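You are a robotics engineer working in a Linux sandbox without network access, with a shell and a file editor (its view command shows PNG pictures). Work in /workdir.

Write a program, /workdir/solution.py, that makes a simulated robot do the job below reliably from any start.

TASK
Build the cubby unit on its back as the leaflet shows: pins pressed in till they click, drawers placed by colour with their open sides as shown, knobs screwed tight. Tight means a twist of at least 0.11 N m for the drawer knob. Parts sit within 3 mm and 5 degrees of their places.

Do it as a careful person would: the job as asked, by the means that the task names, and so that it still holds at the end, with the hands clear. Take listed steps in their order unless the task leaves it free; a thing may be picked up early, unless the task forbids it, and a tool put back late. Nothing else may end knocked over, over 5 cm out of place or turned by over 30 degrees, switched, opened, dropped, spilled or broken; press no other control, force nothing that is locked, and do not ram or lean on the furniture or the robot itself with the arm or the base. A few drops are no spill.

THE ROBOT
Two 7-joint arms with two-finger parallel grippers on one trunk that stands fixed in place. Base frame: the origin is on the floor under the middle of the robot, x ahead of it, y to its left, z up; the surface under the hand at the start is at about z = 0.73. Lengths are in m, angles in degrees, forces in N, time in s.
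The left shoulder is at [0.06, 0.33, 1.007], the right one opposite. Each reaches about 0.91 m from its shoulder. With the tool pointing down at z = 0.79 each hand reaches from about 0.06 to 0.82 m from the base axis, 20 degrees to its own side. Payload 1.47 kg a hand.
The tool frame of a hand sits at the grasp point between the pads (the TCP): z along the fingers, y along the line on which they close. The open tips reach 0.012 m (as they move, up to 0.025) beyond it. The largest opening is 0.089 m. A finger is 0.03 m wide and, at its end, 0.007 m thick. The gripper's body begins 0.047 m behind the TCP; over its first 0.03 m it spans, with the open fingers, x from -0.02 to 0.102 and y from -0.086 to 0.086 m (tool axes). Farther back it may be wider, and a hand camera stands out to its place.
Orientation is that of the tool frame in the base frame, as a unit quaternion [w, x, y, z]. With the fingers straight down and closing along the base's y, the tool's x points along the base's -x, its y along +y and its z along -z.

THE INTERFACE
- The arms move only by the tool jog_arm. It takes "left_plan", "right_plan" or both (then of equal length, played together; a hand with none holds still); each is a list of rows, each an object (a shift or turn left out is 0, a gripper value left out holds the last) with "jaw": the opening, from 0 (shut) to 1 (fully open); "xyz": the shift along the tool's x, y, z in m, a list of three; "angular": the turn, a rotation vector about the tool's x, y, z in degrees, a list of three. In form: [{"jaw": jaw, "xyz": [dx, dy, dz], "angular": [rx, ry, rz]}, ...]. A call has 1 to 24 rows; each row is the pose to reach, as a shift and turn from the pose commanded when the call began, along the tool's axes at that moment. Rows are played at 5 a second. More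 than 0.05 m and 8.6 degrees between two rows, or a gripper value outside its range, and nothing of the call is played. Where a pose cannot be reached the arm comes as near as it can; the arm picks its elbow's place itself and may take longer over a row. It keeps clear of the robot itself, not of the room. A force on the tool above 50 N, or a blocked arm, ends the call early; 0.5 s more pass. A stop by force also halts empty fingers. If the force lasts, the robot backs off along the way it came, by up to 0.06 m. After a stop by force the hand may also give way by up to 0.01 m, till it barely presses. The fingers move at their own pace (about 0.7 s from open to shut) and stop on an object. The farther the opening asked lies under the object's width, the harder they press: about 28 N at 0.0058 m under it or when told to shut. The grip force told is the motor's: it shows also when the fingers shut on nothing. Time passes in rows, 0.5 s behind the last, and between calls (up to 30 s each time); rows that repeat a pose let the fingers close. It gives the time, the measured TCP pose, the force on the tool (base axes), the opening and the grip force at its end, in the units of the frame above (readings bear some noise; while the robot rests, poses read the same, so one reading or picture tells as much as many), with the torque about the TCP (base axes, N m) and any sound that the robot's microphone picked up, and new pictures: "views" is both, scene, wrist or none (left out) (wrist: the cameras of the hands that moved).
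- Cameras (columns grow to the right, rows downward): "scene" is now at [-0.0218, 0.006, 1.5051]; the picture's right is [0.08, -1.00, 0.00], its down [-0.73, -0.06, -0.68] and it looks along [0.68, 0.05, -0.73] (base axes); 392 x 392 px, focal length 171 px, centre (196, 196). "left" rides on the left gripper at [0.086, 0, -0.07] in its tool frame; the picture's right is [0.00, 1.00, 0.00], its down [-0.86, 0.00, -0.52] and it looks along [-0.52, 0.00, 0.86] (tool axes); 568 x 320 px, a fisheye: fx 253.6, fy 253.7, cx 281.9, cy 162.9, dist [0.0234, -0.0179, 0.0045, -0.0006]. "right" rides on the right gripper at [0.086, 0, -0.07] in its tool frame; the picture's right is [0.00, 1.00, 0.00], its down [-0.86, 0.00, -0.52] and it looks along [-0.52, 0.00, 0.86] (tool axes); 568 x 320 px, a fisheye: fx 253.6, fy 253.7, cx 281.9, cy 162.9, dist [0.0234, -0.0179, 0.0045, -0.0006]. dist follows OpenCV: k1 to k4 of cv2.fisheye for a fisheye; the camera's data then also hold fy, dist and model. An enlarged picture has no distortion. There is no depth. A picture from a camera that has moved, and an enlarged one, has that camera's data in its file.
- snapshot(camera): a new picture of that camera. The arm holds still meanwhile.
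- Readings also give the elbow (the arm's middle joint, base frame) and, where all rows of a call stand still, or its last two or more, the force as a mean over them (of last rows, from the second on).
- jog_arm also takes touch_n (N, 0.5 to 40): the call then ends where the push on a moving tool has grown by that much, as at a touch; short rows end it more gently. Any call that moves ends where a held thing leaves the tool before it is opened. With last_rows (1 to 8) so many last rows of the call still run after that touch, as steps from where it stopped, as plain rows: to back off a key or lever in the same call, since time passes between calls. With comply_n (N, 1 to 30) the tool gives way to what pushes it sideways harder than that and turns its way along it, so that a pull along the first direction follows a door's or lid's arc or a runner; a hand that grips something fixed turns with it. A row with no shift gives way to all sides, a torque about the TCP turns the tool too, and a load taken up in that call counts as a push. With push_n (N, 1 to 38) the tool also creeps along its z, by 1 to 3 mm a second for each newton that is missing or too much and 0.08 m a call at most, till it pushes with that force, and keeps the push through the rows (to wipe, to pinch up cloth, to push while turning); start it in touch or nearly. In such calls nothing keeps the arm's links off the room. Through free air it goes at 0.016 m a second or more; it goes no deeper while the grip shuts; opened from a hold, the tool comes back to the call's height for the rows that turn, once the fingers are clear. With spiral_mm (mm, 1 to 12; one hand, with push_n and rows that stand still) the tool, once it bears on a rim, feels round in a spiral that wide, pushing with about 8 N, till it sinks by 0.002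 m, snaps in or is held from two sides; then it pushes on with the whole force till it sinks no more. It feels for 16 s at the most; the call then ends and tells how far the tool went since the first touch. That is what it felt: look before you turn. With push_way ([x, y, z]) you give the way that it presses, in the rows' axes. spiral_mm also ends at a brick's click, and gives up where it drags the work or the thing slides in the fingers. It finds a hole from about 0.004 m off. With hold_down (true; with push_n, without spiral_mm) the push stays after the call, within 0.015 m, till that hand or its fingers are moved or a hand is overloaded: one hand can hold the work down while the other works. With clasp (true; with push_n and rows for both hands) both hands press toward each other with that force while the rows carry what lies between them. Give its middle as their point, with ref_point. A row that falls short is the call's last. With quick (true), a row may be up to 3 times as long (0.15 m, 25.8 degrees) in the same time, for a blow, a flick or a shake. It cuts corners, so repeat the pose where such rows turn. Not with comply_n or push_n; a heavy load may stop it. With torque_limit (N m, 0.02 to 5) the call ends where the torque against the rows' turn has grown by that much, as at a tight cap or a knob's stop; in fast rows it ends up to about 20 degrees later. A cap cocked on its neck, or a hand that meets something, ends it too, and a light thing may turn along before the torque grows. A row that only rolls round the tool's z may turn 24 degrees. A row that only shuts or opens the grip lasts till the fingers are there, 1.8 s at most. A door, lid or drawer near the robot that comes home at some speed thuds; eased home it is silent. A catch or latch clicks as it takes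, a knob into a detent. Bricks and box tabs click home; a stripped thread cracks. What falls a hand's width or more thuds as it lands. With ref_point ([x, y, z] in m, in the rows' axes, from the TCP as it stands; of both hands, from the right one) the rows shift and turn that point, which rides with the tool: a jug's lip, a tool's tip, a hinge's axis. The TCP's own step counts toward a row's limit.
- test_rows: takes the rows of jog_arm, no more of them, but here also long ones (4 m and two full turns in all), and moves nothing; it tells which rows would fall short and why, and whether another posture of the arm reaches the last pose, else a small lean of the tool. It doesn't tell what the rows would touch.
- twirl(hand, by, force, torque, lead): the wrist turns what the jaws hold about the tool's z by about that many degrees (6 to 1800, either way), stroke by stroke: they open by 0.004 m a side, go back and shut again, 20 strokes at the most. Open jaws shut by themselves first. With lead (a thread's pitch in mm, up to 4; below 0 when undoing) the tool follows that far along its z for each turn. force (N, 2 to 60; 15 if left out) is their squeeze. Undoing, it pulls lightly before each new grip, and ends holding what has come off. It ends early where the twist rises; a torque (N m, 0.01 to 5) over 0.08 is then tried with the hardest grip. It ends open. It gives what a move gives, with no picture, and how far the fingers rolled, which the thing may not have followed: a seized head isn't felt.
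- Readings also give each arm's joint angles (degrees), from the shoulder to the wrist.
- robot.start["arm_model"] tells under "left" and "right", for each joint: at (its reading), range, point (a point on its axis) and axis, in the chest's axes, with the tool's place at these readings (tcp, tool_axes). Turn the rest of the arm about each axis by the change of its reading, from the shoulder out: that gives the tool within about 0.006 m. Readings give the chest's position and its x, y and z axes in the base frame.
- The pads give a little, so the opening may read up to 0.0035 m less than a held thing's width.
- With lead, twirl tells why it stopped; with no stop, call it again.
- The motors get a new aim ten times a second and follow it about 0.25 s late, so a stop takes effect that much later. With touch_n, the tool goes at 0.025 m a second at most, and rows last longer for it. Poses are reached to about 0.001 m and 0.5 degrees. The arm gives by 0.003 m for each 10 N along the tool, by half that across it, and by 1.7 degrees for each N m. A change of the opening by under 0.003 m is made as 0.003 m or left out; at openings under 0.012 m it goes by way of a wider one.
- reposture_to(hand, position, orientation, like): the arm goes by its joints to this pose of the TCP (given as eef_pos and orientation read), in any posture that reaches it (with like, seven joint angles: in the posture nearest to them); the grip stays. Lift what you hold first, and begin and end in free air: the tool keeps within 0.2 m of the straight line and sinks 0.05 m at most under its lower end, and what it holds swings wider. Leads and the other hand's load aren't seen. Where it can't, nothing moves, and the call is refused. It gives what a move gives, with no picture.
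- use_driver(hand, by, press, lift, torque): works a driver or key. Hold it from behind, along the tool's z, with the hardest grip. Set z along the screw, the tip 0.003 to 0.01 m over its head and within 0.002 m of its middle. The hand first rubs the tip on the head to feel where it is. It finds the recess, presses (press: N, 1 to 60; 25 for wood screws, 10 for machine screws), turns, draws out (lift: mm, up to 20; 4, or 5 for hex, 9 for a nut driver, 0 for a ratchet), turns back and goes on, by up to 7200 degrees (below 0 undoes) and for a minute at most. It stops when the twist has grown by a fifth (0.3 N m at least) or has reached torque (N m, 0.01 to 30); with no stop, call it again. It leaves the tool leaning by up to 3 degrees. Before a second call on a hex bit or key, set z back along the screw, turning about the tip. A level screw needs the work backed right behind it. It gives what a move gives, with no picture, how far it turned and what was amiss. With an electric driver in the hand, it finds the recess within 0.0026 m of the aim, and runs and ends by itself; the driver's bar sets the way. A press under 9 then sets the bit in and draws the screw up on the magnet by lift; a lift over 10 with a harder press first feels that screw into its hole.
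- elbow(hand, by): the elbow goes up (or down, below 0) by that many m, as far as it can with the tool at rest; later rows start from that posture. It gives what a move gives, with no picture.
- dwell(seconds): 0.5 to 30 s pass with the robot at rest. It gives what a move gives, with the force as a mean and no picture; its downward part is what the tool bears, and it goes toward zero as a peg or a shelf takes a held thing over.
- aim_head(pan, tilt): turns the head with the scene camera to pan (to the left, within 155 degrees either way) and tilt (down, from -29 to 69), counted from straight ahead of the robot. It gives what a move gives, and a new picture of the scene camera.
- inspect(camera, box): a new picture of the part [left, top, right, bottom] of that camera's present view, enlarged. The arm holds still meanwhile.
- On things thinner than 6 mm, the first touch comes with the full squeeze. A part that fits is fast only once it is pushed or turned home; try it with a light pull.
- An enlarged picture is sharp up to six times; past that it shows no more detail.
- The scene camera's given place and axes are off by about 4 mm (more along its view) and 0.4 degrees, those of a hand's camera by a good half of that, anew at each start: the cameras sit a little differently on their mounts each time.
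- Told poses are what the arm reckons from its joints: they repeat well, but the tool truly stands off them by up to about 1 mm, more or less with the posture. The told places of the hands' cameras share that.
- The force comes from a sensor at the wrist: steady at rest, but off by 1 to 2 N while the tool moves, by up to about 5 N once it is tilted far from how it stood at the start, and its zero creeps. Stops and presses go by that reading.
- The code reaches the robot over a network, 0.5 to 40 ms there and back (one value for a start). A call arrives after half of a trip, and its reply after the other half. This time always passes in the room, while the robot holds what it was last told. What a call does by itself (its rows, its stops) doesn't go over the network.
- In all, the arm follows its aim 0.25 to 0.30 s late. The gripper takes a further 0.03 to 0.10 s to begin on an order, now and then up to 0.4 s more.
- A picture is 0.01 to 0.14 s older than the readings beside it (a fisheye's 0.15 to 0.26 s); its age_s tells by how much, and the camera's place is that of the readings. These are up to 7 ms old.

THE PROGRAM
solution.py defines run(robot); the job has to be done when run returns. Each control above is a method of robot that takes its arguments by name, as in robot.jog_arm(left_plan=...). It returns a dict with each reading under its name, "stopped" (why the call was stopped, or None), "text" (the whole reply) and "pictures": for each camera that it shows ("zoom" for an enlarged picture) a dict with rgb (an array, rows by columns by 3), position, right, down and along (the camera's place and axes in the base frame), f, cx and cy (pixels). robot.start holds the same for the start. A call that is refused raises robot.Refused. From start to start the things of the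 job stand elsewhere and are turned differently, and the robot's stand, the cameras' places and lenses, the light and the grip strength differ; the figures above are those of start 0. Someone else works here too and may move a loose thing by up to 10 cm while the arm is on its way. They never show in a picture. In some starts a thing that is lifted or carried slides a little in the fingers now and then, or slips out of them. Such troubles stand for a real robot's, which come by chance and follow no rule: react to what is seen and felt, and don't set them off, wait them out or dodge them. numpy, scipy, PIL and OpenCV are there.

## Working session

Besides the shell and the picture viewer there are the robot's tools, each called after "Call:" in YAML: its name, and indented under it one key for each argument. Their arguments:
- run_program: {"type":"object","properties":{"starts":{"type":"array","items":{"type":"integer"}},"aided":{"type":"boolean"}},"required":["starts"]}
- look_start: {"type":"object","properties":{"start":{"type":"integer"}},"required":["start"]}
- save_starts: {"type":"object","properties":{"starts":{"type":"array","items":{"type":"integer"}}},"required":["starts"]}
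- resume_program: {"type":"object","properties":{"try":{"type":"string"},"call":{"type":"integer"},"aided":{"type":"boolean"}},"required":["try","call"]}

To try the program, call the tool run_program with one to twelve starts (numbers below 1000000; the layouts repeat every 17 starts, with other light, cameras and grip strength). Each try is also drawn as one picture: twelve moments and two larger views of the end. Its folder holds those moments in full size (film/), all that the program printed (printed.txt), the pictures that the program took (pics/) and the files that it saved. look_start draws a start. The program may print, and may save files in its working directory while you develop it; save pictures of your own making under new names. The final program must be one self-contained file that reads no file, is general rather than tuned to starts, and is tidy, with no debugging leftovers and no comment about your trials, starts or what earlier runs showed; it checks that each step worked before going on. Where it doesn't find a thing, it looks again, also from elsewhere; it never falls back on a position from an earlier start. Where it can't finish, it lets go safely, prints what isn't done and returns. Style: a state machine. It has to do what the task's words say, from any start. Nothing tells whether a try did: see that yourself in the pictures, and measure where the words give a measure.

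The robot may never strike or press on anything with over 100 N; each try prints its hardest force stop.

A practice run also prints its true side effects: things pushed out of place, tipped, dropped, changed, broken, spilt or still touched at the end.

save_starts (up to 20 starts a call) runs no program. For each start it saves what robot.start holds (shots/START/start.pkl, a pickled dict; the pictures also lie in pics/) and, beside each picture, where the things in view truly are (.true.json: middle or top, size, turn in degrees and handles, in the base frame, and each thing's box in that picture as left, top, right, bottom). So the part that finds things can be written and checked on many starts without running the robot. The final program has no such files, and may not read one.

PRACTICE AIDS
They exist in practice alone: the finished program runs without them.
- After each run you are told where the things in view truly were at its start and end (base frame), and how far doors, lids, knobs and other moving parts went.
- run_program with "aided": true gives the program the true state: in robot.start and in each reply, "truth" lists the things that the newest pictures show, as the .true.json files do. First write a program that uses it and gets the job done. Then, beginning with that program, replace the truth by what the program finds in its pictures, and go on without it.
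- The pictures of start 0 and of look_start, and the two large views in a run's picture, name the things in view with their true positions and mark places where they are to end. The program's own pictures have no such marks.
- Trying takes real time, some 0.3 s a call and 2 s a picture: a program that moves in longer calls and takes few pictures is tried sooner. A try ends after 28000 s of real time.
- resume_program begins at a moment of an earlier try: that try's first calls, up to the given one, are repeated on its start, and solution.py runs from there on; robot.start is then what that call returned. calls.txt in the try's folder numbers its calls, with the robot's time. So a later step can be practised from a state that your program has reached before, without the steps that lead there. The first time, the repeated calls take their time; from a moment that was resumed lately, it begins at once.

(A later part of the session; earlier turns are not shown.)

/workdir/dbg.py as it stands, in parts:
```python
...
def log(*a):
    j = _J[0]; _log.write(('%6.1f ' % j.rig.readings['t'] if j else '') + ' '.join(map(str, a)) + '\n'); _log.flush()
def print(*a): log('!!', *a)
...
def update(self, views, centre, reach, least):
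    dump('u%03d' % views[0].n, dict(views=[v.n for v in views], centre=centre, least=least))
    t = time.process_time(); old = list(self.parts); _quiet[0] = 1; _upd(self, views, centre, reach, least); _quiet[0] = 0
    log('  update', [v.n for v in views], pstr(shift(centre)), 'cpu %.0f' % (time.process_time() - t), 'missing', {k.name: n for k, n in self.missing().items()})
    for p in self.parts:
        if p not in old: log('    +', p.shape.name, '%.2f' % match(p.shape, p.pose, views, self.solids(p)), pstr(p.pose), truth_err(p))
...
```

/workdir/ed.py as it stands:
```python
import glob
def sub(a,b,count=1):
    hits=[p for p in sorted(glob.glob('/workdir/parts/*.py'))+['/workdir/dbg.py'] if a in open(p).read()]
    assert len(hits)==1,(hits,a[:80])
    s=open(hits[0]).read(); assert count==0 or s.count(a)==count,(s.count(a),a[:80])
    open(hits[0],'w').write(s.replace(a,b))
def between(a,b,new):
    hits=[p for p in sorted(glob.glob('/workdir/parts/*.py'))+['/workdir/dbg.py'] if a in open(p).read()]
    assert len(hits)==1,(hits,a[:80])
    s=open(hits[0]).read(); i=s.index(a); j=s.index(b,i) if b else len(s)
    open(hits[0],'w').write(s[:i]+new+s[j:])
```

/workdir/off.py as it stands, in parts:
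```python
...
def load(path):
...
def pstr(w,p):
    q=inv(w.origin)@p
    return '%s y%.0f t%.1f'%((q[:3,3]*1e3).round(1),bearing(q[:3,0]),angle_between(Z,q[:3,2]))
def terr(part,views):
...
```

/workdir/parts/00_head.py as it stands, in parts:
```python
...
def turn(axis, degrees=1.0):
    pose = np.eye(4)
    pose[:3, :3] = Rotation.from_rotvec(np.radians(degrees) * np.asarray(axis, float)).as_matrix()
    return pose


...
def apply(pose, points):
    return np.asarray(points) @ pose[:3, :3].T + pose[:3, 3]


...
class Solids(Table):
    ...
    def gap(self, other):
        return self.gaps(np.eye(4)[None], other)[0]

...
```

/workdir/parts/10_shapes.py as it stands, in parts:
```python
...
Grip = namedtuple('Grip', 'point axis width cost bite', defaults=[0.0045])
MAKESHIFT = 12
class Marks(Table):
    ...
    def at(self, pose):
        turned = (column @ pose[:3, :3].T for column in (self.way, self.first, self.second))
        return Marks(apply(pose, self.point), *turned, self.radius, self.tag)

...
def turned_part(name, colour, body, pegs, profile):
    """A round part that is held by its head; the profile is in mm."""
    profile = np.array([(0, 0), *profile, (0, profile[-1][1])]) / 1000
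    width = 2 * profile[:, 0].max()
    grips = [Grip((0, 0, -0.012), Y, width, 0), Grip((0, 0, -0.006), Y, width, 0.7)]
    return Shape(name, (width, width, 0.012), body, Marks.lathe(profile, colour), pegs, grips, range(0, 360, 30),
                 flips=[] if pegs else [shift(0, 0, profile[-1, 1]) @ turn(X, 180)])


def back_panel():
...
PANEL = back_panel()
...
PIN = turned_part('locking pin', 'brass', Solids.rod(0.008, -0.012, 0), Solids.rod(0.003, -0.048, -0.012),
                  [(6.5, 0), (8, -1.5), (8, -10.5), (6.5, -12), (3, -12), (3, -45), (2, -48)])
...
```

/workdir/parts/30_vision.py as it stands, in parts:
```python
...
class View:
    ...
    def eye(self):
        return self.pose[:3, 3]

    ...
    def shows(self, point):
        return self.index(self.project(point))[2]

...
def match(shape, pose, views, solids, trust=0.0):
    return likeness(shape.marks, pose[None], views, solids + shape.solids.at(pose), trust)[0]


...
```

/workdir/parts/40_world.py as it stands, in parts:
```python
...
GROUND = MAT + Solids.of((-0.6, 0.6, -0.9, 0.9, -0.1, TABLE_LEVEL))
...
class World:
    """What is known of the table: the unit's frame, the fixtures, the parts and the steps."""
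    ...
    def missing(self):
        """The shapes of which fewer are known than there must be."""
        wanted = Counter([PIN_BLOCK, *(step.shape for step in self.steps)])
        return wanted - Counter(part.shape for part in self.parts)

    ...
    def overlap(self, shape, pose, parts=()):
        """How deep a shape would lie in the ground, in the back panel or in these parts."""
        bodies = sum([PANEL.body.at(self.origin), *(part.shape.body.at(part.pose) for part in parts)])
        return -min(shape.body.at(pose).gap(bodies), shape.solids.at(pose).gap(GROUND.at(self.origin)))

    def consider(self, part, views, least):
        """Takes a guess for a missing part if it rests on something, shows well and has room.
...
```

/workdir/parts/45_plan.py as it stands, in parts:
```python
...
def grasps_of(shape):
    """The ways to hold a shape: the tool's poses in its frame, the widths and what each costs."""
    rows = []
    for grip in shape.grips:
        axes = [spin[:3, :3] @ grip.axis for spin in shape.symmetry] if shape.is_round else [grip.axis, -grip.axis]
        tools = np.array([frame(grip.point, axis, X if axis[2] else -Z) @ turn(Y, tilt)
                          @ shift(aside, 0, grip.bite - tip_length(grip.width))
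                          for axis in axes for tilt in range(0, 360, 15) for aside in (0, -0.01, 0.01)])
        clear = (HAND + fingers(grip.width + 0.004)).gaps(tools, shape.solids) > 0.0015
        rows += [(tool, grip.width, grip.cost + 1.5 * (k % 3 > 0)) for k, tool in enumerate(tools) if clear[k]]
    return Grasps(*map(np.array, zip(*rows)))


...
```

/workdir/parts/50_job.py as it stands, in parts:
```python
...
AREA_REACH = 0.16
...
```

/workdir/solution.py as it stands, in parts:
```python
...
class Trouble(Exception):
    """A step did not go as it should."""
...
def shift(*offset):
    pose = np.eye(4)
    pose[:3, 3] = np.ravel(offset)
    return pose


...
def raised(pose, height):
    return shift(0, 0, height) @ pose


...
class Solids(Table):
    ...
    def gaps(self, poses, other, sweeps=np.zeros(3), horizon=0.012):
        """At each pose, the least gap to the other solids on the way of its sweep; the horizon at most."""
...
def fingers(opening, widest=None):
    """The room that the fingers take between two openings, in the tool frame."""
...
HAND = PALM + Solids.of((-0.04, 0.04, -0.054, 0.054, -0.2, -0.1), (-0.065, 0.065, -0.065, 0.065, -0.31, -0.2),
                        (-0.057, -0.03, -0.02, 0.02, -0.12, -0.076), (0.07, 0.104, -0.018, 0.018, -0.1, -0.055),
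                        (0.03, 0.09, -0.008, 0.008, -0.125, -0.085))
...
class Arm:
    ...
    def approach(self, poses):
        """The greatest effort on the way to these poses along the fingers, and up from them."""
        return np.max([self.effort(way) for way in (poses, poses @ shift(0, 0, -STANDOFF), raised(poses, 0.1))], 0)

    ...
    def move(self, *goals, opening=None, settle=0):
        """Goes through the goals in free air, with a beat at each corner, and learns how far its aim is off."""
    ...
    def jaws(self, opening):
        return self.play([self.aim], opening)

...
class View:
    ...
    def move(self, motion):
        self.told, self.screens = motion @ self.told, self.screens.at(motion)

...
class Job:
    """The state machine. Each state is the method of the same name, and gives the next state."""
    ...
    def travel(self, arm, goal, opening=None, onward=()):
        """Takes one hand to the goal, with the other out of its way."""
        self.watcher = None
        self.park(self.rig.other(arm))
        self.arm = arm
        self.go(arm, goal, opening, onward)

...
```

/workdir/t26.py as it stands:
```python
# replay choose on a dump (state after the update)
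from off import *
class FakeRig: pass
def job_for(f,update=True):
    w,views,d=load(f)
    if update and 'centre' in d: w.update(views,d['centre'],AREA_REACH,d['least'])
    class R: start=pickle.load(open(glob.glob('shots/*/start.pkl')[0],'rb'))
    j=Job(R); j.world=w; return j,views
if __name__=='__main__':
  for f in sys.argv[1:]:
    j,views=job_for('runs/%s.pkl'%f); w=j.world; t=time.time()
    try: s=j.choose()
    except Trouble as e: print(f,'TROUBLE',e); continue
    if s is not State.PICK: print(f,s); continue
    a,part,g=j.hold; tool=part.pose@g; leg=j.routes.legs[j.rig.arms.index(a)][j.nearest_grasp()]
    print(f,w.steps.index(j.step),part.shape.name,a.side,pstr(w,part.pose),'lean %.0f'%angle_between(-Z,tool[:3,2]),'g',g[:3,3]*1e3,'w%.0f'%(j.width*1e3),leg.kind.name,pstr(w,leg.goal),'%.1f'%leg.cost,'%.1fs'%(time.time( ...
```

```bash
cd /workdir && (time timeout 560 python t46.py pin "range(30)" in) 2>&1 | tail -32
```

```text
3 [-25.3  42.5   9.7] y-100 t82.0 T T T T 12
4 [-40.3  16.1   9.7] y-106 t82.0 T p37 T T T T 18
5 [22.3 79.9  9.6] y82 t82.0 T T T T 10
6 [ 18.4 -39.4   9.6] y-115 t82.0 T T T T 10
7 [-35.1  44.1   9.7] y72 t82.0 T T T T 9
8 [-35.5 -66.7   9.7] y-67 t82.0 T T T T 9
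9 [ 32.5 -42.6   9.6] y-106 t82.0 T p36 T T T T 16
10 [-42.4  87.2   9.7] y81 t82.0 T T T T 9
11 [-49.3  -3.7   9.7] y-143 t82.0 T p63 T T T T 23
12 [-37.8 -24.1   9.7] y83 t82.0 T p23 T T T T 23
13 [37.7  5.5  9.6] y89 t82.0 T p36 T T T T 21
14 [ 38.  -33.5   9.6] y-107 t82.0 T T T T 13
15 [19.8 68.1  9.6] y124 t82.0 T T T T 11
16 [ 34.3 -68.6   9.6] y-110 t82.0 T T T T 9
17 [-34.8  26.7   9.7] y-122 t82.0 T p25 T T T T 16
18 [-45.8 -43.2   9.7] y-95 t82.0 T p36 T T T T 18
19 [31.5 13.2  9.6] y112 t82.0 T p64 T T T T 16
20 [-43.  -18.4   9.7] y93 t82.0 T p36 T T T T 19
21 [32.3 15.4  9.6] y-105 t82.0 T p36 T T T T 16
22 [-11.  -57.    9.7] y32 t82.0 T T T T 12
23 [-37.  -62.2   9.7] y-102 t82.0 T T T T 11
24 [ 44.6 -88.6   9.6] y-93 t82.0 T T T T 12
25 [-13.9  61.9   9.7] y53 t82.0 T T T T 10
26 [ 10.5 -68.1   9.6] y-160 t82.0 T T T T 11
27 [-18.1  56.6   9.7] y97 t82.0 T T T T 12
28 [ 36.7 -39.5   9.6] y-66 t82.0 T p36 T T T T 14
29 [-22.2   4.6   9.7] y98 t82.0 T p36 p16 T T T T 24
0 direct; 0 of 30 [0, 1, 2, 3, 4, 5, 6, 7, 8, 9, 10, 11, 12, 13, 14, 15, 16, 17, 18, 19, 20, 21, 22, 23, 24, 25, 26, 27, 28, 29]

real	3m38.020s
user	6m35.998s
sys	0m22.385s
```

```bash
cd /workdir && for d in runs/0[1-4]*_start*; do if ! grep -q "^DROPS = {.\+}" $d/solution.py 2>/dev/null; then f=$d/log.txt; [ -f $f ] || f=$d/printed.txt; n=$(grep -c "no longer held\|has left\|left the" $f); if [ $n -gt 0 ]; then echo "$d: $(grep "!!\|^[A-Z_]*:" $f | grep "no longer held\|has left\|left the" | sed 's/.*!! //' | cut -c1-70 | tr '\n' ';') => $(grep -h "Not done\|is built" $f | cut -c1-60)"; fi; fi; done | cut -c1-330 | tail -50
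```

```text
runs/010_start7:  => 
runs/011_start13:  => 
runs/011_start2:  => 
runs/011_start4:  => 
runs/014_start4: FIT: the left hand did not get there: stopped in row 11 (left hand): t; => 2298.9 !! Not done: side panel, side panel, shelf board, she
runs/014_start9: FIT: the right hand did not get there: stopped in row 14 (right hand):; =>  986.9 !! Not done: side panel, shelf board, shelf board, sh
runs/015_start5: PICK: the left hand did not get there: stopped in row 3 (left hand): t; =>  392.5 !! Not done: shelf board, locking pin, locking pin, l
runs/019_start29: PICK: the left hand did not get there: stopped in row 3 (left hand): t;PICK: the right hand did not get there: stopped in row 1 (right hand):; =>  965.6 !! Not done: knob, knob, knob.
runs/021_start20: PICK: the left hand did not get there: stopped in row 3 (left hand): t; =>  367.8 !! Not done: shelf board, shelf board, locking pin, l
runs/021_start30: FIT: the right hand did not get there: stopped in row 6 (right hand): ; => 1528.7 !! The cubby unit is built.
runs/021_start31: FIT: the left hand did not get there: stopped in row 5 (left hand): th;SET_DOWN: the right hand did not get there: stopped in row 14 (right h; => 1692.3 !! The cubby unit is built.
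runs/021_start32: PICK: the left hand did not get there: stopped in row 3 (left hand): t; =>  373.0 !! Not done: shelf board, shelf board, locking pin, l
runs/021_start34: PICK: the right hand did not get there: stopped in row 3 (right hand):; => 1268.6 !! Not done: knob, knob.
runs/026_start43: PICK: the left hand was stopped: stopped in row 3 (left hand): the hel;FIT: the right hand was stopped: stopped in row 8 (right hand): the he; => 1492.8 !! The cubby unit is built.
runs/026_start44: PICK: the right hand was stopped: stopped in row 3 (right hand): the h; =>  452.9 !! Not done: side panel, shelf board, shelf board, sh
runs/026_start49: PICK: the left hand was stopped: stopped in row 3 (left hand): the hel; => 1566.9 !! The cubby unit is built.
runs/030_start58: HAND_OVER: the right hand was stopped: stopped in row 10 (right hand):; =>  347.8 !! Not done: shelf board, shelf board, shelf board, l
runs/032_start60: FIT: the right hand was stopped: stopped in row 19 (right hand): the h; => 1573.7 !! The cubby unit is built.
runs/032_start62: SET_DOWN: the right hand was stopped: stopped in row 19 (right hand): ; => 1668.9 !! The cubby unit is built.
runs/032_start65: PICK: the left hand was stopped: stopped in row 3 (left hand): the hel; => 1605.3 !! The cubby unit is built.
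runs/032_start70: PICK: the right hand was stopped: stopped in row 3 (right hand): the h; => 1604.0 !! The cubby unit is built.
runs/040_start103: PICK: the right hand was stopped: stopped in row 3 (right hand): the h; => The cubby unit is built.
runs/040_start104: PICK: the left hand was stopped: stopped in row 3 (left hand): the hel;PICK: the left hand was stopped: stopped in row 3 (left hand): the hel;PICK: the right hand was stopped: stopped in row 1 (right hand): the h; => The cubby unit is built.
runs/040_start105: PICK: the left hand was stopped: stopped in row 3 (left hand): the hel;PICK: the left hand was stopped: stopped in row 3 (left hand): the hel; => The cubby unit is built.
runs/040_start98: FIT: the left hand was stopped: stopped in row 13 (left hand): the hel; => The cubby unit is built.
```

```bash
cd /workdir && rm -rf parts_push && cp -r parts parts_push && python - <<'E'
from ed import *
sub('''    grips = [Grip((0, 0, -0.012), Y, width, 0), Grip((0, 0, -0.006), Y, width, 0.7)]
''','''    grips = [Grip((0, 0, -0.012), Y, width, 0), Grip((0, 0, -0.006), Y, width, 0.7)]
    if pegs:
        grips += [Grip((0, 0, -0.006), axis, 0.012, MAKESHIFT + cost, -0.0047)
                  for axis, cost in ((Z, 0), (apply(turn(X, 22), Z), 2))]
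''')
sub('''        axes = [spin[:3, :3] @ grip.axis for spin in shape.symmetry] if shape.is_round else [grip.axis, -grip.axis]
''','''        spins = shape.symmetry if shape.is_round else [np.eye(4)]
        axes = np.unique([apply(spin, side * grip.axis).round(6) + 0 for spin in spins for side in (1, -1)], axis=0)
''')
E
python - <<'E'
from off import *
g=grasps_of(PIN); print(Counter(zip(g.width,g.cost)))
E
(time timeout 560 python t46.py pin "range(30)" in) 2>&1 | tail -32
```

```text
Counter({(0.016, 1.5): 576, (0.016, 2.2): 576, (0.016, 0.0): 288, (0.016, 0.7): 288, (0.012, 15.5): 192, (0.012, 13.5): 96, (0.012, 14.0): 96, (0.012, 12.0): 48})
0 [-48.7  29.4   9.7] y-127 t82.0 T T T T 13
2 [-26.3 -45.8   9.7] y-67 t82.0 T T T T 10
3 [-25.3  42.5   9.7] y-100 t82.0 T T T T 13
4 [-40.3  16.1   9.7] y-106 t82.0 T p37 T T T T 19
5 [22.3 79.9  9.6] y82 t82.0 T T T T 11
6 [ 18.4 -39.4   9.6] y-115 t82.0 T T T T 10
7 [-35.1  44.1   9.7] y72 t82.0 T T T T 8
8 [-35.5 -66.7   9.7] y-67 t82.0 T T T T 9
9 [ 32.5 -42.6   9.6] y-106 t82.0 T p36 T T T T 16
10 [-42.4  87.2   9.7] y81 t82.0 T T T T 9
11 [-49.3  -3.7   9.7] y-143 t82.0 T p63 T T T T 19
12 [-37.8 -24.1   9.7] y83 t82.0 T p23 T T T T 18
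14 [ 38.  -33.5   9.6] y-107 t82.0 T T T T 9
15 [19.8 68.1  9.6] y124 t82.0 T T T T 9
16 [ 34.3 -68.6   9.6] y-110 t82.0 T T T T 8
17 [-34.8  26.7   9.7] y-122 t82.0 T p25 T T T T 15
19 [31.5 13.2  9.6] y112 t82.0 T p64 T T T T 16
21 [32.3 15.4  9.6] y-105 t82.0 T p36 T T T T 16
22 [-11.  -57.    9.7] y32 t82.0 T T T T 12
24 [ 44.6 -88.6   9.6] y-93 t82.0 T T T T 12
25 [-13.9  61.9   9.7] y53 t82.0 T T T T 10
26 [ 10.5 -68.1   9.6] y-160 t82.0 T T T T 11
27 [-18.1  56.6   9.7] y97 t82.0 T T T T 13
28 [ 36.7 -39.5   9.6] y-66 t82.0 T p36 T T T T 14
6 direct; 6 of 30 [0, 2, 3, 4, 5, 6, 7, 8, 9, 10, 11, 12, 14, 15, 16, 17, 19, 21, 22, 24, 25, 26, 27, 28]

real	2m44.200s
user	4m57.363s
sys	0m18.986s
```

```bash
cd /workdir && cp parts_push/*.py parts/ && python - <<'E'
from ed import *
between('    def consider','@@@' and None,'''    def consider(self, part, views, least):
        """Takes a guess for a missing part if it rests on something, shows well and has room.

        One that shows very well may rest on a part that it hides, and overlap those that have given way to it.
        """
        shape, pose, solids = part.shape, part.pose, self.solids()
        if shape in self.missing() and self.overlap(shape, pose) < 0.005:
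            score = match(shape, pose, views, solids)
            if (score > least + 0.15 * (part.solids.gap(solids) > 0.004)
                    and sum(view.shows(part.middle) for view in views) > 1
                    and self.overlap(shape, pose, self.parts) < np.interp(score, [0.4, 0.5], [0.004, 0.009])):
                self.parts.append(part)
''')
E
cat t37.py | head -30; ls runs/04[01]*/u*.pkl | wc -l; ls runs/03*/u*.pkl | wc -l
```

```text
from off import *
for f in sys.argv[1:]:
    w,views,d=load('runs/%s.pkl'%f)
    _o=Part.orient
    def orient(self,views,solids,may_flip=True):
        for flip in self.shape.flips if may_flip and self.shape is DIVIDER else ():
            poses = self.pose, refine(self.shape, self.pose @ flip, views, solids, self.slack / 3)
            print('   ',pstr(w,self.pose),[(likeness(self.shape.clues,p[None],views,solids+self.shape.solids.at(p),.4)[0].round(2).item(),match(self.shape,p,views,solids).round(2).item()) for p in poses])
        _o(self,views,solids,may_flip)
    Part.orient=orient
    old=list(w.parts)
    if 'centre' in d: w.update(views,d['centre'],AREA_REACH,d['least'])
    else: w.confirm(w.parts[d['part']],views,d['axes']); old.pop(d['part'])
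    Part.orient=_o
    print(f,'missing',{k.name:n for k,n in w.missing().items()})
    for p in w.parts:
        if p not in old: print('  +',p.shape.name,pstr(w,p.pose),terr(p,views)[1])
    if len(sys.argv)==2: draw(views,[(p.shape,p.pose) for p in w.parts if p not in old],w,cols=4,scale=.7,crop=([p for p in w.parts if p not in old][0].middle,.07))
495
1073
```

```bash
cd /workdir && cat > t47.py <<'E'
# which floating guesses does the new consider accept?
import os
os.environ['OMP_NUM_THREADS']='1'; os.environ['OPENBLAS_NUM_THREADS']='1'
from off import *
cv2.setNumThreads(1)
import multiprocessing as mp
def one(f):
    d=pickle.load(open(f,'rb'))
    if len(d['parts'])>=21 or len(d['parts'])<17: return []
    try: w,views,d=load(f)
    except Exception as e: return []
    out=[]; _c=World.consider
    def consider(self,part,views,least):
        sol=self.solids(); g=part.solids.gap(sol); want=part.shape in self.missing()
        _c(self,part,views,least)
        if want and g>.004 and self.overlap(part.shape,part.pose)<.005:
            s=match(part.shape,part.pose,views,sol)
            if s>least: out.append('%s %s %s gap %.0f score %.2f least %.2f %s %s'%(f[5:],part.shape.name,pstr(w,part.pose),g*1e3,s,least,'TAKEN' if part in self.parts else '',terr(part,views)[1]))
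    World.consider=consider
    w.update(views,d['centre'],AREA_REACH,d['least'])
    World.consider=_c
    return out
with mp.Pool(2) as P:
    for o in P.imap(one,sorted(glob.glob(sys.argv[1]))):
        for l in o: print(l,flush=True)
E
(time timeout 570 python t47.py 'runs/041*/u*.pkl') 2>&1 | tail -40
```

```text
041_start110/u696.pkl divider [-22.7 -76.5  37.7] y-87 t85.9 gap 7 score 0.41 least 0.35  ERR[ 2.3  0.1 10.3] ty0.0 tt90
041_start110/u696.pkl divider [-22.8   0.1  37.4] y108 t87.4 gap 8 score 0.41 least 0.35  ERR[ 2.1 -0.3 10.9] ty0.0 tt90
041_start110/u696.pkl divider [-22.3  -7.3  36.7] y-105 t90.8 gap 9 score 0.37 least 0.35  ERR[ 1.2 -8.  12.3] ty0.0 tt90
041_start110/u696.pkl divider [-20.5 -71.1  34.4] y101 t92.7 gap 8 score 0.36 least 0.35  ERR[ 1.8  5.6 11.2] ty0.0 tt90
041_start111/u150.pkl yellow drawer [ -74.9 -281.3   38.2] y-71 t89.2 gap 12 score 0.53 least 0.35 TAKEN ERR[ 3.4 -4.4  0.5] ty-65.0 tt90
041_start111/u154.pkl yellow drawer [ -74.6 -281.    37.7] y-108 t89.3 gap 12 score 0.55 least 0.35 TAKEN ERR[ 3.8 -4.   0.1] ty-65.0 tt90
041_start111/u158.pkl yellow drawer [ -75.9 -281.1   37.9] y-49 t89.3 gap 12 score 0.54 least 0.35 TAKEN ERR[ 2.6 -4.1  0.3] ty-65.0 tt90
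041_start111/u162.pkl yellow drawer [ -75.6 -281.2   37.9] y-35 t88.8 gap 12 score 0.54 least 0.35 TAKEN ERR[ 2.8 -4.2 -0.1] ty-65.0 tt90
041_start111/u166.pkl yellow drawer [ -75.2 -281.2   38.3] y-29 t89.0 gap 12 score 0.58 least 0.35 TAKEN ERR[ 3.1 -4.2  0.4] ty-65.0 tt90
041_start111/u170.pkl yellow drawer [ -74.6 -280.6   38.1] y111 t88.6 gap 12 score 0.54 least 0.35 TAKEN ERR[ 4.  -3.5 -0. ] ty-65.0 tt90
041_start111/u206.pkl yellow drawer [ -75.6 -280.6   38.2] y109 t89.0 gap 12 score 0.56 least 0.32 TAKEN ERR[ 3.1 -3.5  0.3] ty-65.0 tt90
041_start111/u210.pkl yellow drawer [ -74.7 -281.3   37.4] y153 t89.1 gap 12 score 0.52 least 0.32 TAKEN ERR[ 3.6 -4.4 -0.4] ty-65.0 tt90
041_start111/u222.pkl yellow drawer [ -75.6 -281.1   38.1] y93 t88.6 gap 12 score 0.56 least 0.32 TAKEN ERR[ 3.2 -3.9 -0.1] ty-65.0 tt90
041_start111/u226.pkl yellow drawer [ -74.7 -281.1   37.8] y90 t89.1 gap 12 score 0.55 least 0.32 TAKEN ERR[ 3.9 -3.9 -0. ] ty-65.0 tt90
041_start111/u230.pkl yellow drawer [ -75.6 -281.1   38.6] y159 t89.2 gap 12 score 0.58 least 0.32 TAKEN ERR[ 2.7 -4.1  0.8] ty-65.0 tt90
041_start111/u258.pkl yellow drawer [ -75.2 -280.4   38. ] y-115 t89.4 gap 12 score 0.55 least 0.29 TAKEN ERR[ 3.4 -3.4  0.4] ty-65.0 tt90
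041_start111/u262.pkl yellow drawer [ -75.  -281.6   37.8] y-49 t89.3 gap 12 score 0.55 least 0.29 TAKEN ERR[ 3.4 -4.7  0.2] ty-65.0 tt90
041_start111/u274.pkl yellow drawer [ -76.2 -280.2   37.3] y-67 t89.2 gap 12 score 0.55 least 0.29 TAKEN ERR[ 2.4 -3.1 -0.4] ty-65.0 tt90
041_start111/u278.pkl yellow drawer [ -75.2 -281.4   37.4] y-40 t89.3 gap 12 score 0.55 least 0.29 TAKEN ERR[ 3.5 -4.2 -0.3] ty-65.0 tt90
041_start111/u282.pkl yellow drawer [ -75.4 -281.1   38.3] y156 t89.1 gap 12 score 0.57 least 0.29 TAKEN ERR[ 3.1 -4.   0.5] ty-65.0 tt90
041_start111/u310.pkl yellow drawer [ -75.2 -281.2   37.4] y-54 t88.8 gap 12 score 0.54 least 0.28 TAKEN ERR[ 3.2 -4.1 -0.6] ty-65.0 tt90
041_start111/u314.pkl yellow drawer [ -74.9 -282.2   37. ] y69 t89.2 gap 12 score 0.53 least 0.28 TAKEN ERR[ 3.1 -5.5 -0.7] ty-65.0 tt90
041_start111/u326.pkl yellow drawer [ -74.9 -280.3   37.4] y-113 t89.0 gap 12 score 0.53 least 0.28 TAKEN ERR[ 3.7 -3.2 -0.5] ty-65.0 tt90
041_start111/u330.pkl yellow drawer [ -74.7 -280.9   38.4] y79 t88.7 gap 12 score 0.53 least 0.28 TAKEN ERR[ 4.2 -3.7  0.3] ty-65.0 tt90
041_start111/u334.pkl yellow drawer [ -75.  -281.4   37.9] y-22 t89.0 gap 12 score 0.56 least 0.28 TAKEN ERR[ 3.  -4.6 -0. ] ty-65.0 tt90
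041_start111/u362.pkl yellow drawer [ -75.3 -280.6   37.6] y106 t89.2 gap 12 score 0.56 least 0.28 TAKEN ERR[ 3.3 -3.5 -0.2] ty-65.0 tt90
041_start111/u366.pkl yellow drawer [ -74.9 -281.4   37.8] y-39 t89.0 gap 12 score 0.54 least 0.28 TAKEN ERR[ 3.2 -4.5 -0.1] ty-65.0 tt90
041_start111/u378.pkl yellow drawer [ -75.5 -281.2   37.9] y90 t88.6 gap 12 score 0.55 least 0.28 TAKEN ERR[ 3.1 -4.1 -0.2] ty-65.0 tt90
041_start111/u382.pkl yellow drawer [ -75.1 -280.8   38.4] y91 t88.8 gap 12 score 0.54 least 0.28 TAKEN ERR[ 3.6 -3.6  0.4] ty-65.0 tt90
041_start115/u179.pkl knob [139.2 133.2 103.1] y-40 t131.1 gap 12 score 0.38 least 0.36  

real	4m14.082s
user	8m14.722s
sys	0m6.352s
```

```bash
cd /workdir && grep -h "^ *[0-9.]* *+ " runs/041*/log.txt runs/03[2-9]*/log.txt 2>/dev/null | grep -v ERR | grep "divider\|drawer\|shelf\|side\|pin" | awk '{$1="";print}' | sort | uniq | awk '{s=0; for(i=1;i<=NF;i++) if($i ~ /^0\.[0-9][0-9]$/){s=$i;break}; print s, $0}' | sort -r | cut -c1-110 | grep -v "t0\.[0-9]" | head -40
```

```text
0.68  + yellow drawer 0.68 [30. 65.4 -8.1] y90 t179.1
0.57  + shelf board 0.57 [-18.4 0.5 -2. ] y90 t90.0
0.56  + shelf board 0.56 [-19.1 0.8 -2. ] y90 t90.0
0.50  + locking pin 0.50 [-160.8 -291.1 39.3] y-0 t1.5
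0.49  + locking pin 0.49 [-161.1 -290.4 40.9] y-0 t1.5
0.49  + divider 0.49 [ 233. -141.8 42.2] y13 t86.0
0.47  + locking pin 0.47 [-172.8 -315.1 35.9] y3 t8.6
0.44  + locking pin 0.44 [-160.7 -291.1 39.9] y-0 t1.3
0.43  + locking pin 0.43 [ -92.6 -143.2 -1.8] y15 t80.4
0.42  + locking pin 0.42 [ -92.2 -143.3 -2.2] y16 t77.0
0.41  + locking pin 0.41 [-120.7 -111.2 -2.8] y67 t80.0
0.39  + locking pin 0.39 [ -91.3 -141.5 -3.1] y15 t80.4
0.38  + locking pin 0.38 [-120.5 -110.8 -2.1] y66 t81.2
0.38  + locking pin 0.38 [-119.8 -110.5 -2.4] y65 t81.0
0.38  + divider 0.38 [-47.4 -90.6 98.7] y4 t88.4
0.37  + locking pin 0.37 [-120.4 -110.7 -2.7] y67 t80.7
0.37  + locking pin 0.37 [-120.2 -110.9 -1.3] y66 t79.9
0.37  + locking pin 0.37 [-120.1 -111.4 -1.8] y66 t80.3
0.37  + divider 0.37 [51.9 68. 73.2] y-89 t24.9
0.37  + divider 0.37 [ -29.9 -112.3 84.8] y0 t1.4
0.36  + locking pin 0.36 [-120.8 -110.8 -3.6] y66 t82.5
0.36  + locking pin 0.36 [-120.4 -110.7 -3.3] y66 t81.9
0.36  + locking pin 0.36 [-120.4 -110.6 -2.5] y67 t81.4
0.36  + locking pin 0.36 [-120.4 -110.5 -2.9] y66 t81.6
0.36  + locking pin 0.36 [-120.2 -110.8 -1.7] y66 t79.9
0.36  + locking pin 0.36 [ -7.5 -368.7 75.3] y-118 t69.2
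0.36  + divider 0.36 [-32.8 -93. 65.4] y180 t90.3
0.36  + divider 0.36 [-21. -89.9 137.5] y180 t9.2
0.35  + locking pin 0.35 [-121.2 -110.2 -3.3] y66 t81.8
0.35  + locking pin 0.35 [-120.6 -109.8 -1.7] y67 t81.1
0.35  + locking pin 0.35 [ 48.7 100.6 91.2] y-174 t30.5
0.35  + locking pin 0.35 [ -8.5 -367.6 76. ] y-120 t68.9
0.35  + locking pin 0.35 [ -8.3 -367.3 77.5] y-118 t67.3
0.35  + locking pin 0.35 [ -11.2 -365.9 77.9] y-123 t67.2
0.34  + locking pin 0.34 [49.8 98.9 90.5] y-166 t29.0
0.34  + locking pin 0.34 [ -6.6 -368. 75.5] y-119 t66.9
0.34  + locking pin 0.34 [ -10.2 -366.3 78.7] y-124 t64.0
0.33  + shelf board 0.33 [141.2 -26.6 -18. ] y89 t90.0
0.33  + locking pin 0.33 [ 242.7 -143.3 29.1] y-162 t132.5
0.33  + divider 0.33 [-32.9 -93.4 65.6] y180 t89.8
```

```bash
cd /workdir && python - <<'E'
from ed import *
sub('''        """How deep a shape would lie in the ground, in the back panel or in these parts."""
        bodies = sum([PANEL.body.at(self.origin), *(part.shape.body.at(part.pose) for part in parts)])
        return -min(shape.body.at(pose).gap(bodies), shape.solids.at(pose).gap(GROUND.at(self.origin)))
''','''        """How deep a shape would lie in the ground, in the leaflet's stand, in the back panel or in these parts."""
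        bodies = sum([PANEL.body.at(self.origin), self.props[0], *(part.shape.body.at(part.pose) for part in parts)])
        return -min(shape.body.at(pose).gap(bodies), shape.solids.at(pose).gap(GROUND.at(self.origin)))
''')
E
sed -n 72,175p dbg.py | cut -c1-260; cat build.sh; cat mkres2.py
```

```text
        _J[0] = self; t = time.process_time()
        if name == 'choose' and self.world.steps:
            k = next((i for i, s in enumerate(self.world.steps) if not s.done), 99)
            if k >= STOP_AT: return State.REVIEW if k == 99 else State.FINISH
        if name not in ('choose', 'route', 'check'): log(name.upper(), '#%d' % _C[0])
        if sum(self.troubles.values()) >= MAX_TROUBLES and name not in ('finish',): return State.FINISH
        s = f(self)
        if name == 'choose' and s is State.PICK:
            a, part, g = self.hold; tool = part.pose @ g; leg = self.routes.legs[self.rig.arms.index(a)][self.nearest_grasp()]
            log('STEP', self.world.steps.index(self.step), part.shape.name, a.side, pstr(part.pose), 'lean %.0f roll %.0f' % (angle_between(-Z, tool[:3, 2]), a.roll_for(tool)), 'g', g[:3, 3] * 1e3, 'w%.0f' % (self.width * 1e3), leg.kind.name, '%.1f' % leg.cost
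        if s is State.SHOVE: p = self.step.pushes[-1]; log('PUSH', p.part.shape.name, pstr(p.part.pose), p.arm.side, pstr(p.start), '>', pstr(p.end), '%.1f' % p.cost, 'cpu %.1f' % (time.process_time() - t))
        if name == 'route': log('  leg', self.leg.kind.name, pstr(self.leg.goal), '%.1f' % self.leg.cost)
        if name == 'calibrate': log(self.world.origin[:3, 3] * 1e3, self.world.colours, *[(k, (c.mount[:3, 3] * 1e3).round(1), rotvec(c.mount).round(2).tolist(), c.wood.round(2).tolist()) for k, c in self.eyes.cameras.items()])
        if name == 'read_leaflet' and STOP_AT == -2 or name == 'calibrate' and STOP_AT == -1: builtins.print(self.world.origin[:2, 3] * 1e3, self.world.colours); return State.DONE
        return s
    setattr(Job, name, g)
for _s in State:
    if _s is not State.DONE: _wrap(_s.name.lower())
DROPS = {}; _rng = []; _left = [None, None]
_play = Arm.play
def play(self, poses, opening=None, **o):
    j = _J[0]
    if DROPS and j and j.holding and j.hold.arm is self and not o and opening is None and len(poses) > 2:
        if not _rng: _rng.append(np.random.default_rng(SEED + int(1e6 * abs(j.world.origin[0, 3])) % 100000))
        if _left[0] is not j.step:
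            _left[:] = j.step, (int(_rng[0].choice([2, 3, 4, 5, 6, 7, 8, 9, 10, 11, 12, 13])) if _rng[0].random() < DROPS.get(j.step.shape.name.split()[-1], 0) else 10 ** 6)
        if _left[1] < len(poses):
            k = _left[1]; _left[1] = 10 ** 6; poses = poses[:k + 2][:20]
            plan = self.plan(poses); rows = plan[self.side + '_plan']
            for r in rows[max(0, len(rows) - 3):]: r['jaw'] = (self.opening + .012) / FULL_OPENING
            r = self.rig.call('jog_arm', **plan); self.aim = self.pose; _play(self, [self.aim] * 2); r = _play(self, [self.aim], 0.0)
            log('  INJECTED DROP at', pstr(self.pose)); r['stopped'] = 'dropped'; return r
        _left[1] -= len(poses)
    return _play(self, poses, opening, **o)
Arm.play = play
RESUME = None; SEED = 0
def _resume(robot):
    import base64
    d, start = pickle.loads(base64.b64decode(RESUME)); now = robot.start
    class R:
        Refused = robot.Refused
        def __getattr__(self, k): return getattr(robot, k)
    r = R(); r.start = start; start['pictures'] = {k: dict(p, rgb=np.zeros(p['rgb'])) for k, p in start['pictures'].items()}
    j = Job(r); j.rig.readings.update(now); _J[0] = j
    for a in j.rig.arms: a.aim = a.pose
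    SH = {s.name: s for s in [PANEL, SIDE, SHELF, DIVIDER, PIN, KNOB, PIN_BLOCK, *DRAWERS.values()]}
    w = j.world = World(d['origin']); w.props = [Solids(*c) for c in d['props']]; w.colours = d['colours']
    w.parts = [Part(SH[n], p, s) for n, p, s in d['parts']]; w.steps = leaflet_steps(w.origin, w.colours)
    for s, (k, f) in zip(w.steps, d['steps']): s.part = None if k is None else w.parts[k]; s.fast = s.tried = f
    for k, (m, wood) in d['cams'].items(): j.eyes.cameras[k].mount = m; j.eyes.cameras[k].wood = wood
    j.find_kit = lambda: State.CHOOSE
    j.run()
_run = run; MAX_TROUBLES = 6
def run(robot):
    try: _resume(robot) if RESUME else _run(robot)
    except Exception: log(traceback.format_exc()); builtins.print('CRASH')
    j = _J[0]; builtins.print('done', sum(s.done for s in j.world.steps), 'troubles', sum(j.troubles.values()))
#!/bin/sh
# build.sh final | build.sh STOP_AT
cd /workdir; cat parts/*.py > solution.py
if [ "$1" != final ]; then cat dbg.py >> solution.py; echo "STOP_AT = ${1:-100}" >> solution.py; fi
python3 -c "import solution"
# mkres2.py RUN uNNN STOP 'extra python' : builds a solution that resumes after that update
from off import *
import base64
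run,u,stop,extra=sys.argv[1:5]
w,views,d=load('runs/%s/%s.pkl'%(run,u))
if u[0]=='u': w.update(views,d['centre'],AREA_REACH,d['least'])
d=dict(origin=w.origin, props=[p.columns for p in w.props], colours=w.colours, parts=[(p.shape.name, p.pose, p.slack) for p in w.parts],
       steps=[(w.parts.index(s.part) if s.part in w.parts else None, s.fast) for s in w.steps], cams={k:(c.mount,c.wood) for k,c in d['cams'].items()})
start=pickle.load(open('shots/%s/start.pkl'%run.split('start')[1],'rb'))
start['pictures']={k:dict(p,rgb=p['rgb'].shape) for k,p in start['pictures'].items()}
os.system('./build.sh %s'%stop)
open('solution.py','a').write('RESUME = %r\n%s\n'%(base64.b64encode(pickle.dumps((d,start))),extra))
```

```bash
cd /workdir && python - <<'E'
s=open('dbg.py').read()
s=s.replace("RESUME = None; SEED = 0\n",'''RESUME = None; SEED = 0; PLANT = {}; _planted = Counter()
_fit = Job.fit
def fit(self):
    arm, part, grasp = self.hold; w = self.world
    if _planted[self.step] >= PLANT.get(self.step.shape.name.split()[-1], 0): return _fit(self)
    _planted[self.step] += 1
    if not _rng: _rng.append(np.random.default_rng(SEED + int(1e6 * abs(w.origin[0, 3])) % 100000))
    now = arm.pose @ inv(grasp)
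    for _ in range(3000):
        x, y = _rng[0].uniform(-.14, .125), _rng[0].uniform(-.175, .175)
        if not .012 < max(abs(x) - .088, abs(y) - .125) < .04: continue
        pose = shift(apply(w.origin, (x, y, _rng[0].uniform(.06, .09)))) @ shift(-now[:3, 3]) @ now; tool = pose @ grasp
        if np.isfinite(arm.approach(tool[None])[0]) and min((HAND + fingers(.016, .03)).gaps(tool[None], w.solids(part), .1 * Z)[0], part.shape.solids.gaps(pose[None], w.solids(part), -.02 * Z)[0]) > .003: break
    else: return _fit(self)
    self.travel(arm, tool); part.pose = pose; arm.jaws(self.width + .012); arm.move(raised(arm.aim, .06), opening=0)
    log('  PLANTED at', pstr(pose)); raise Trouble('dropped')
Job.fit = fit
''')
open('dbg.py','w').write(s)
E
./build.sh 9 && echo "PLANT = {'pin': 1}; MAX_TROUBLES = 40; SEED = 1" >> solution.py
```

```text
(no output)
```

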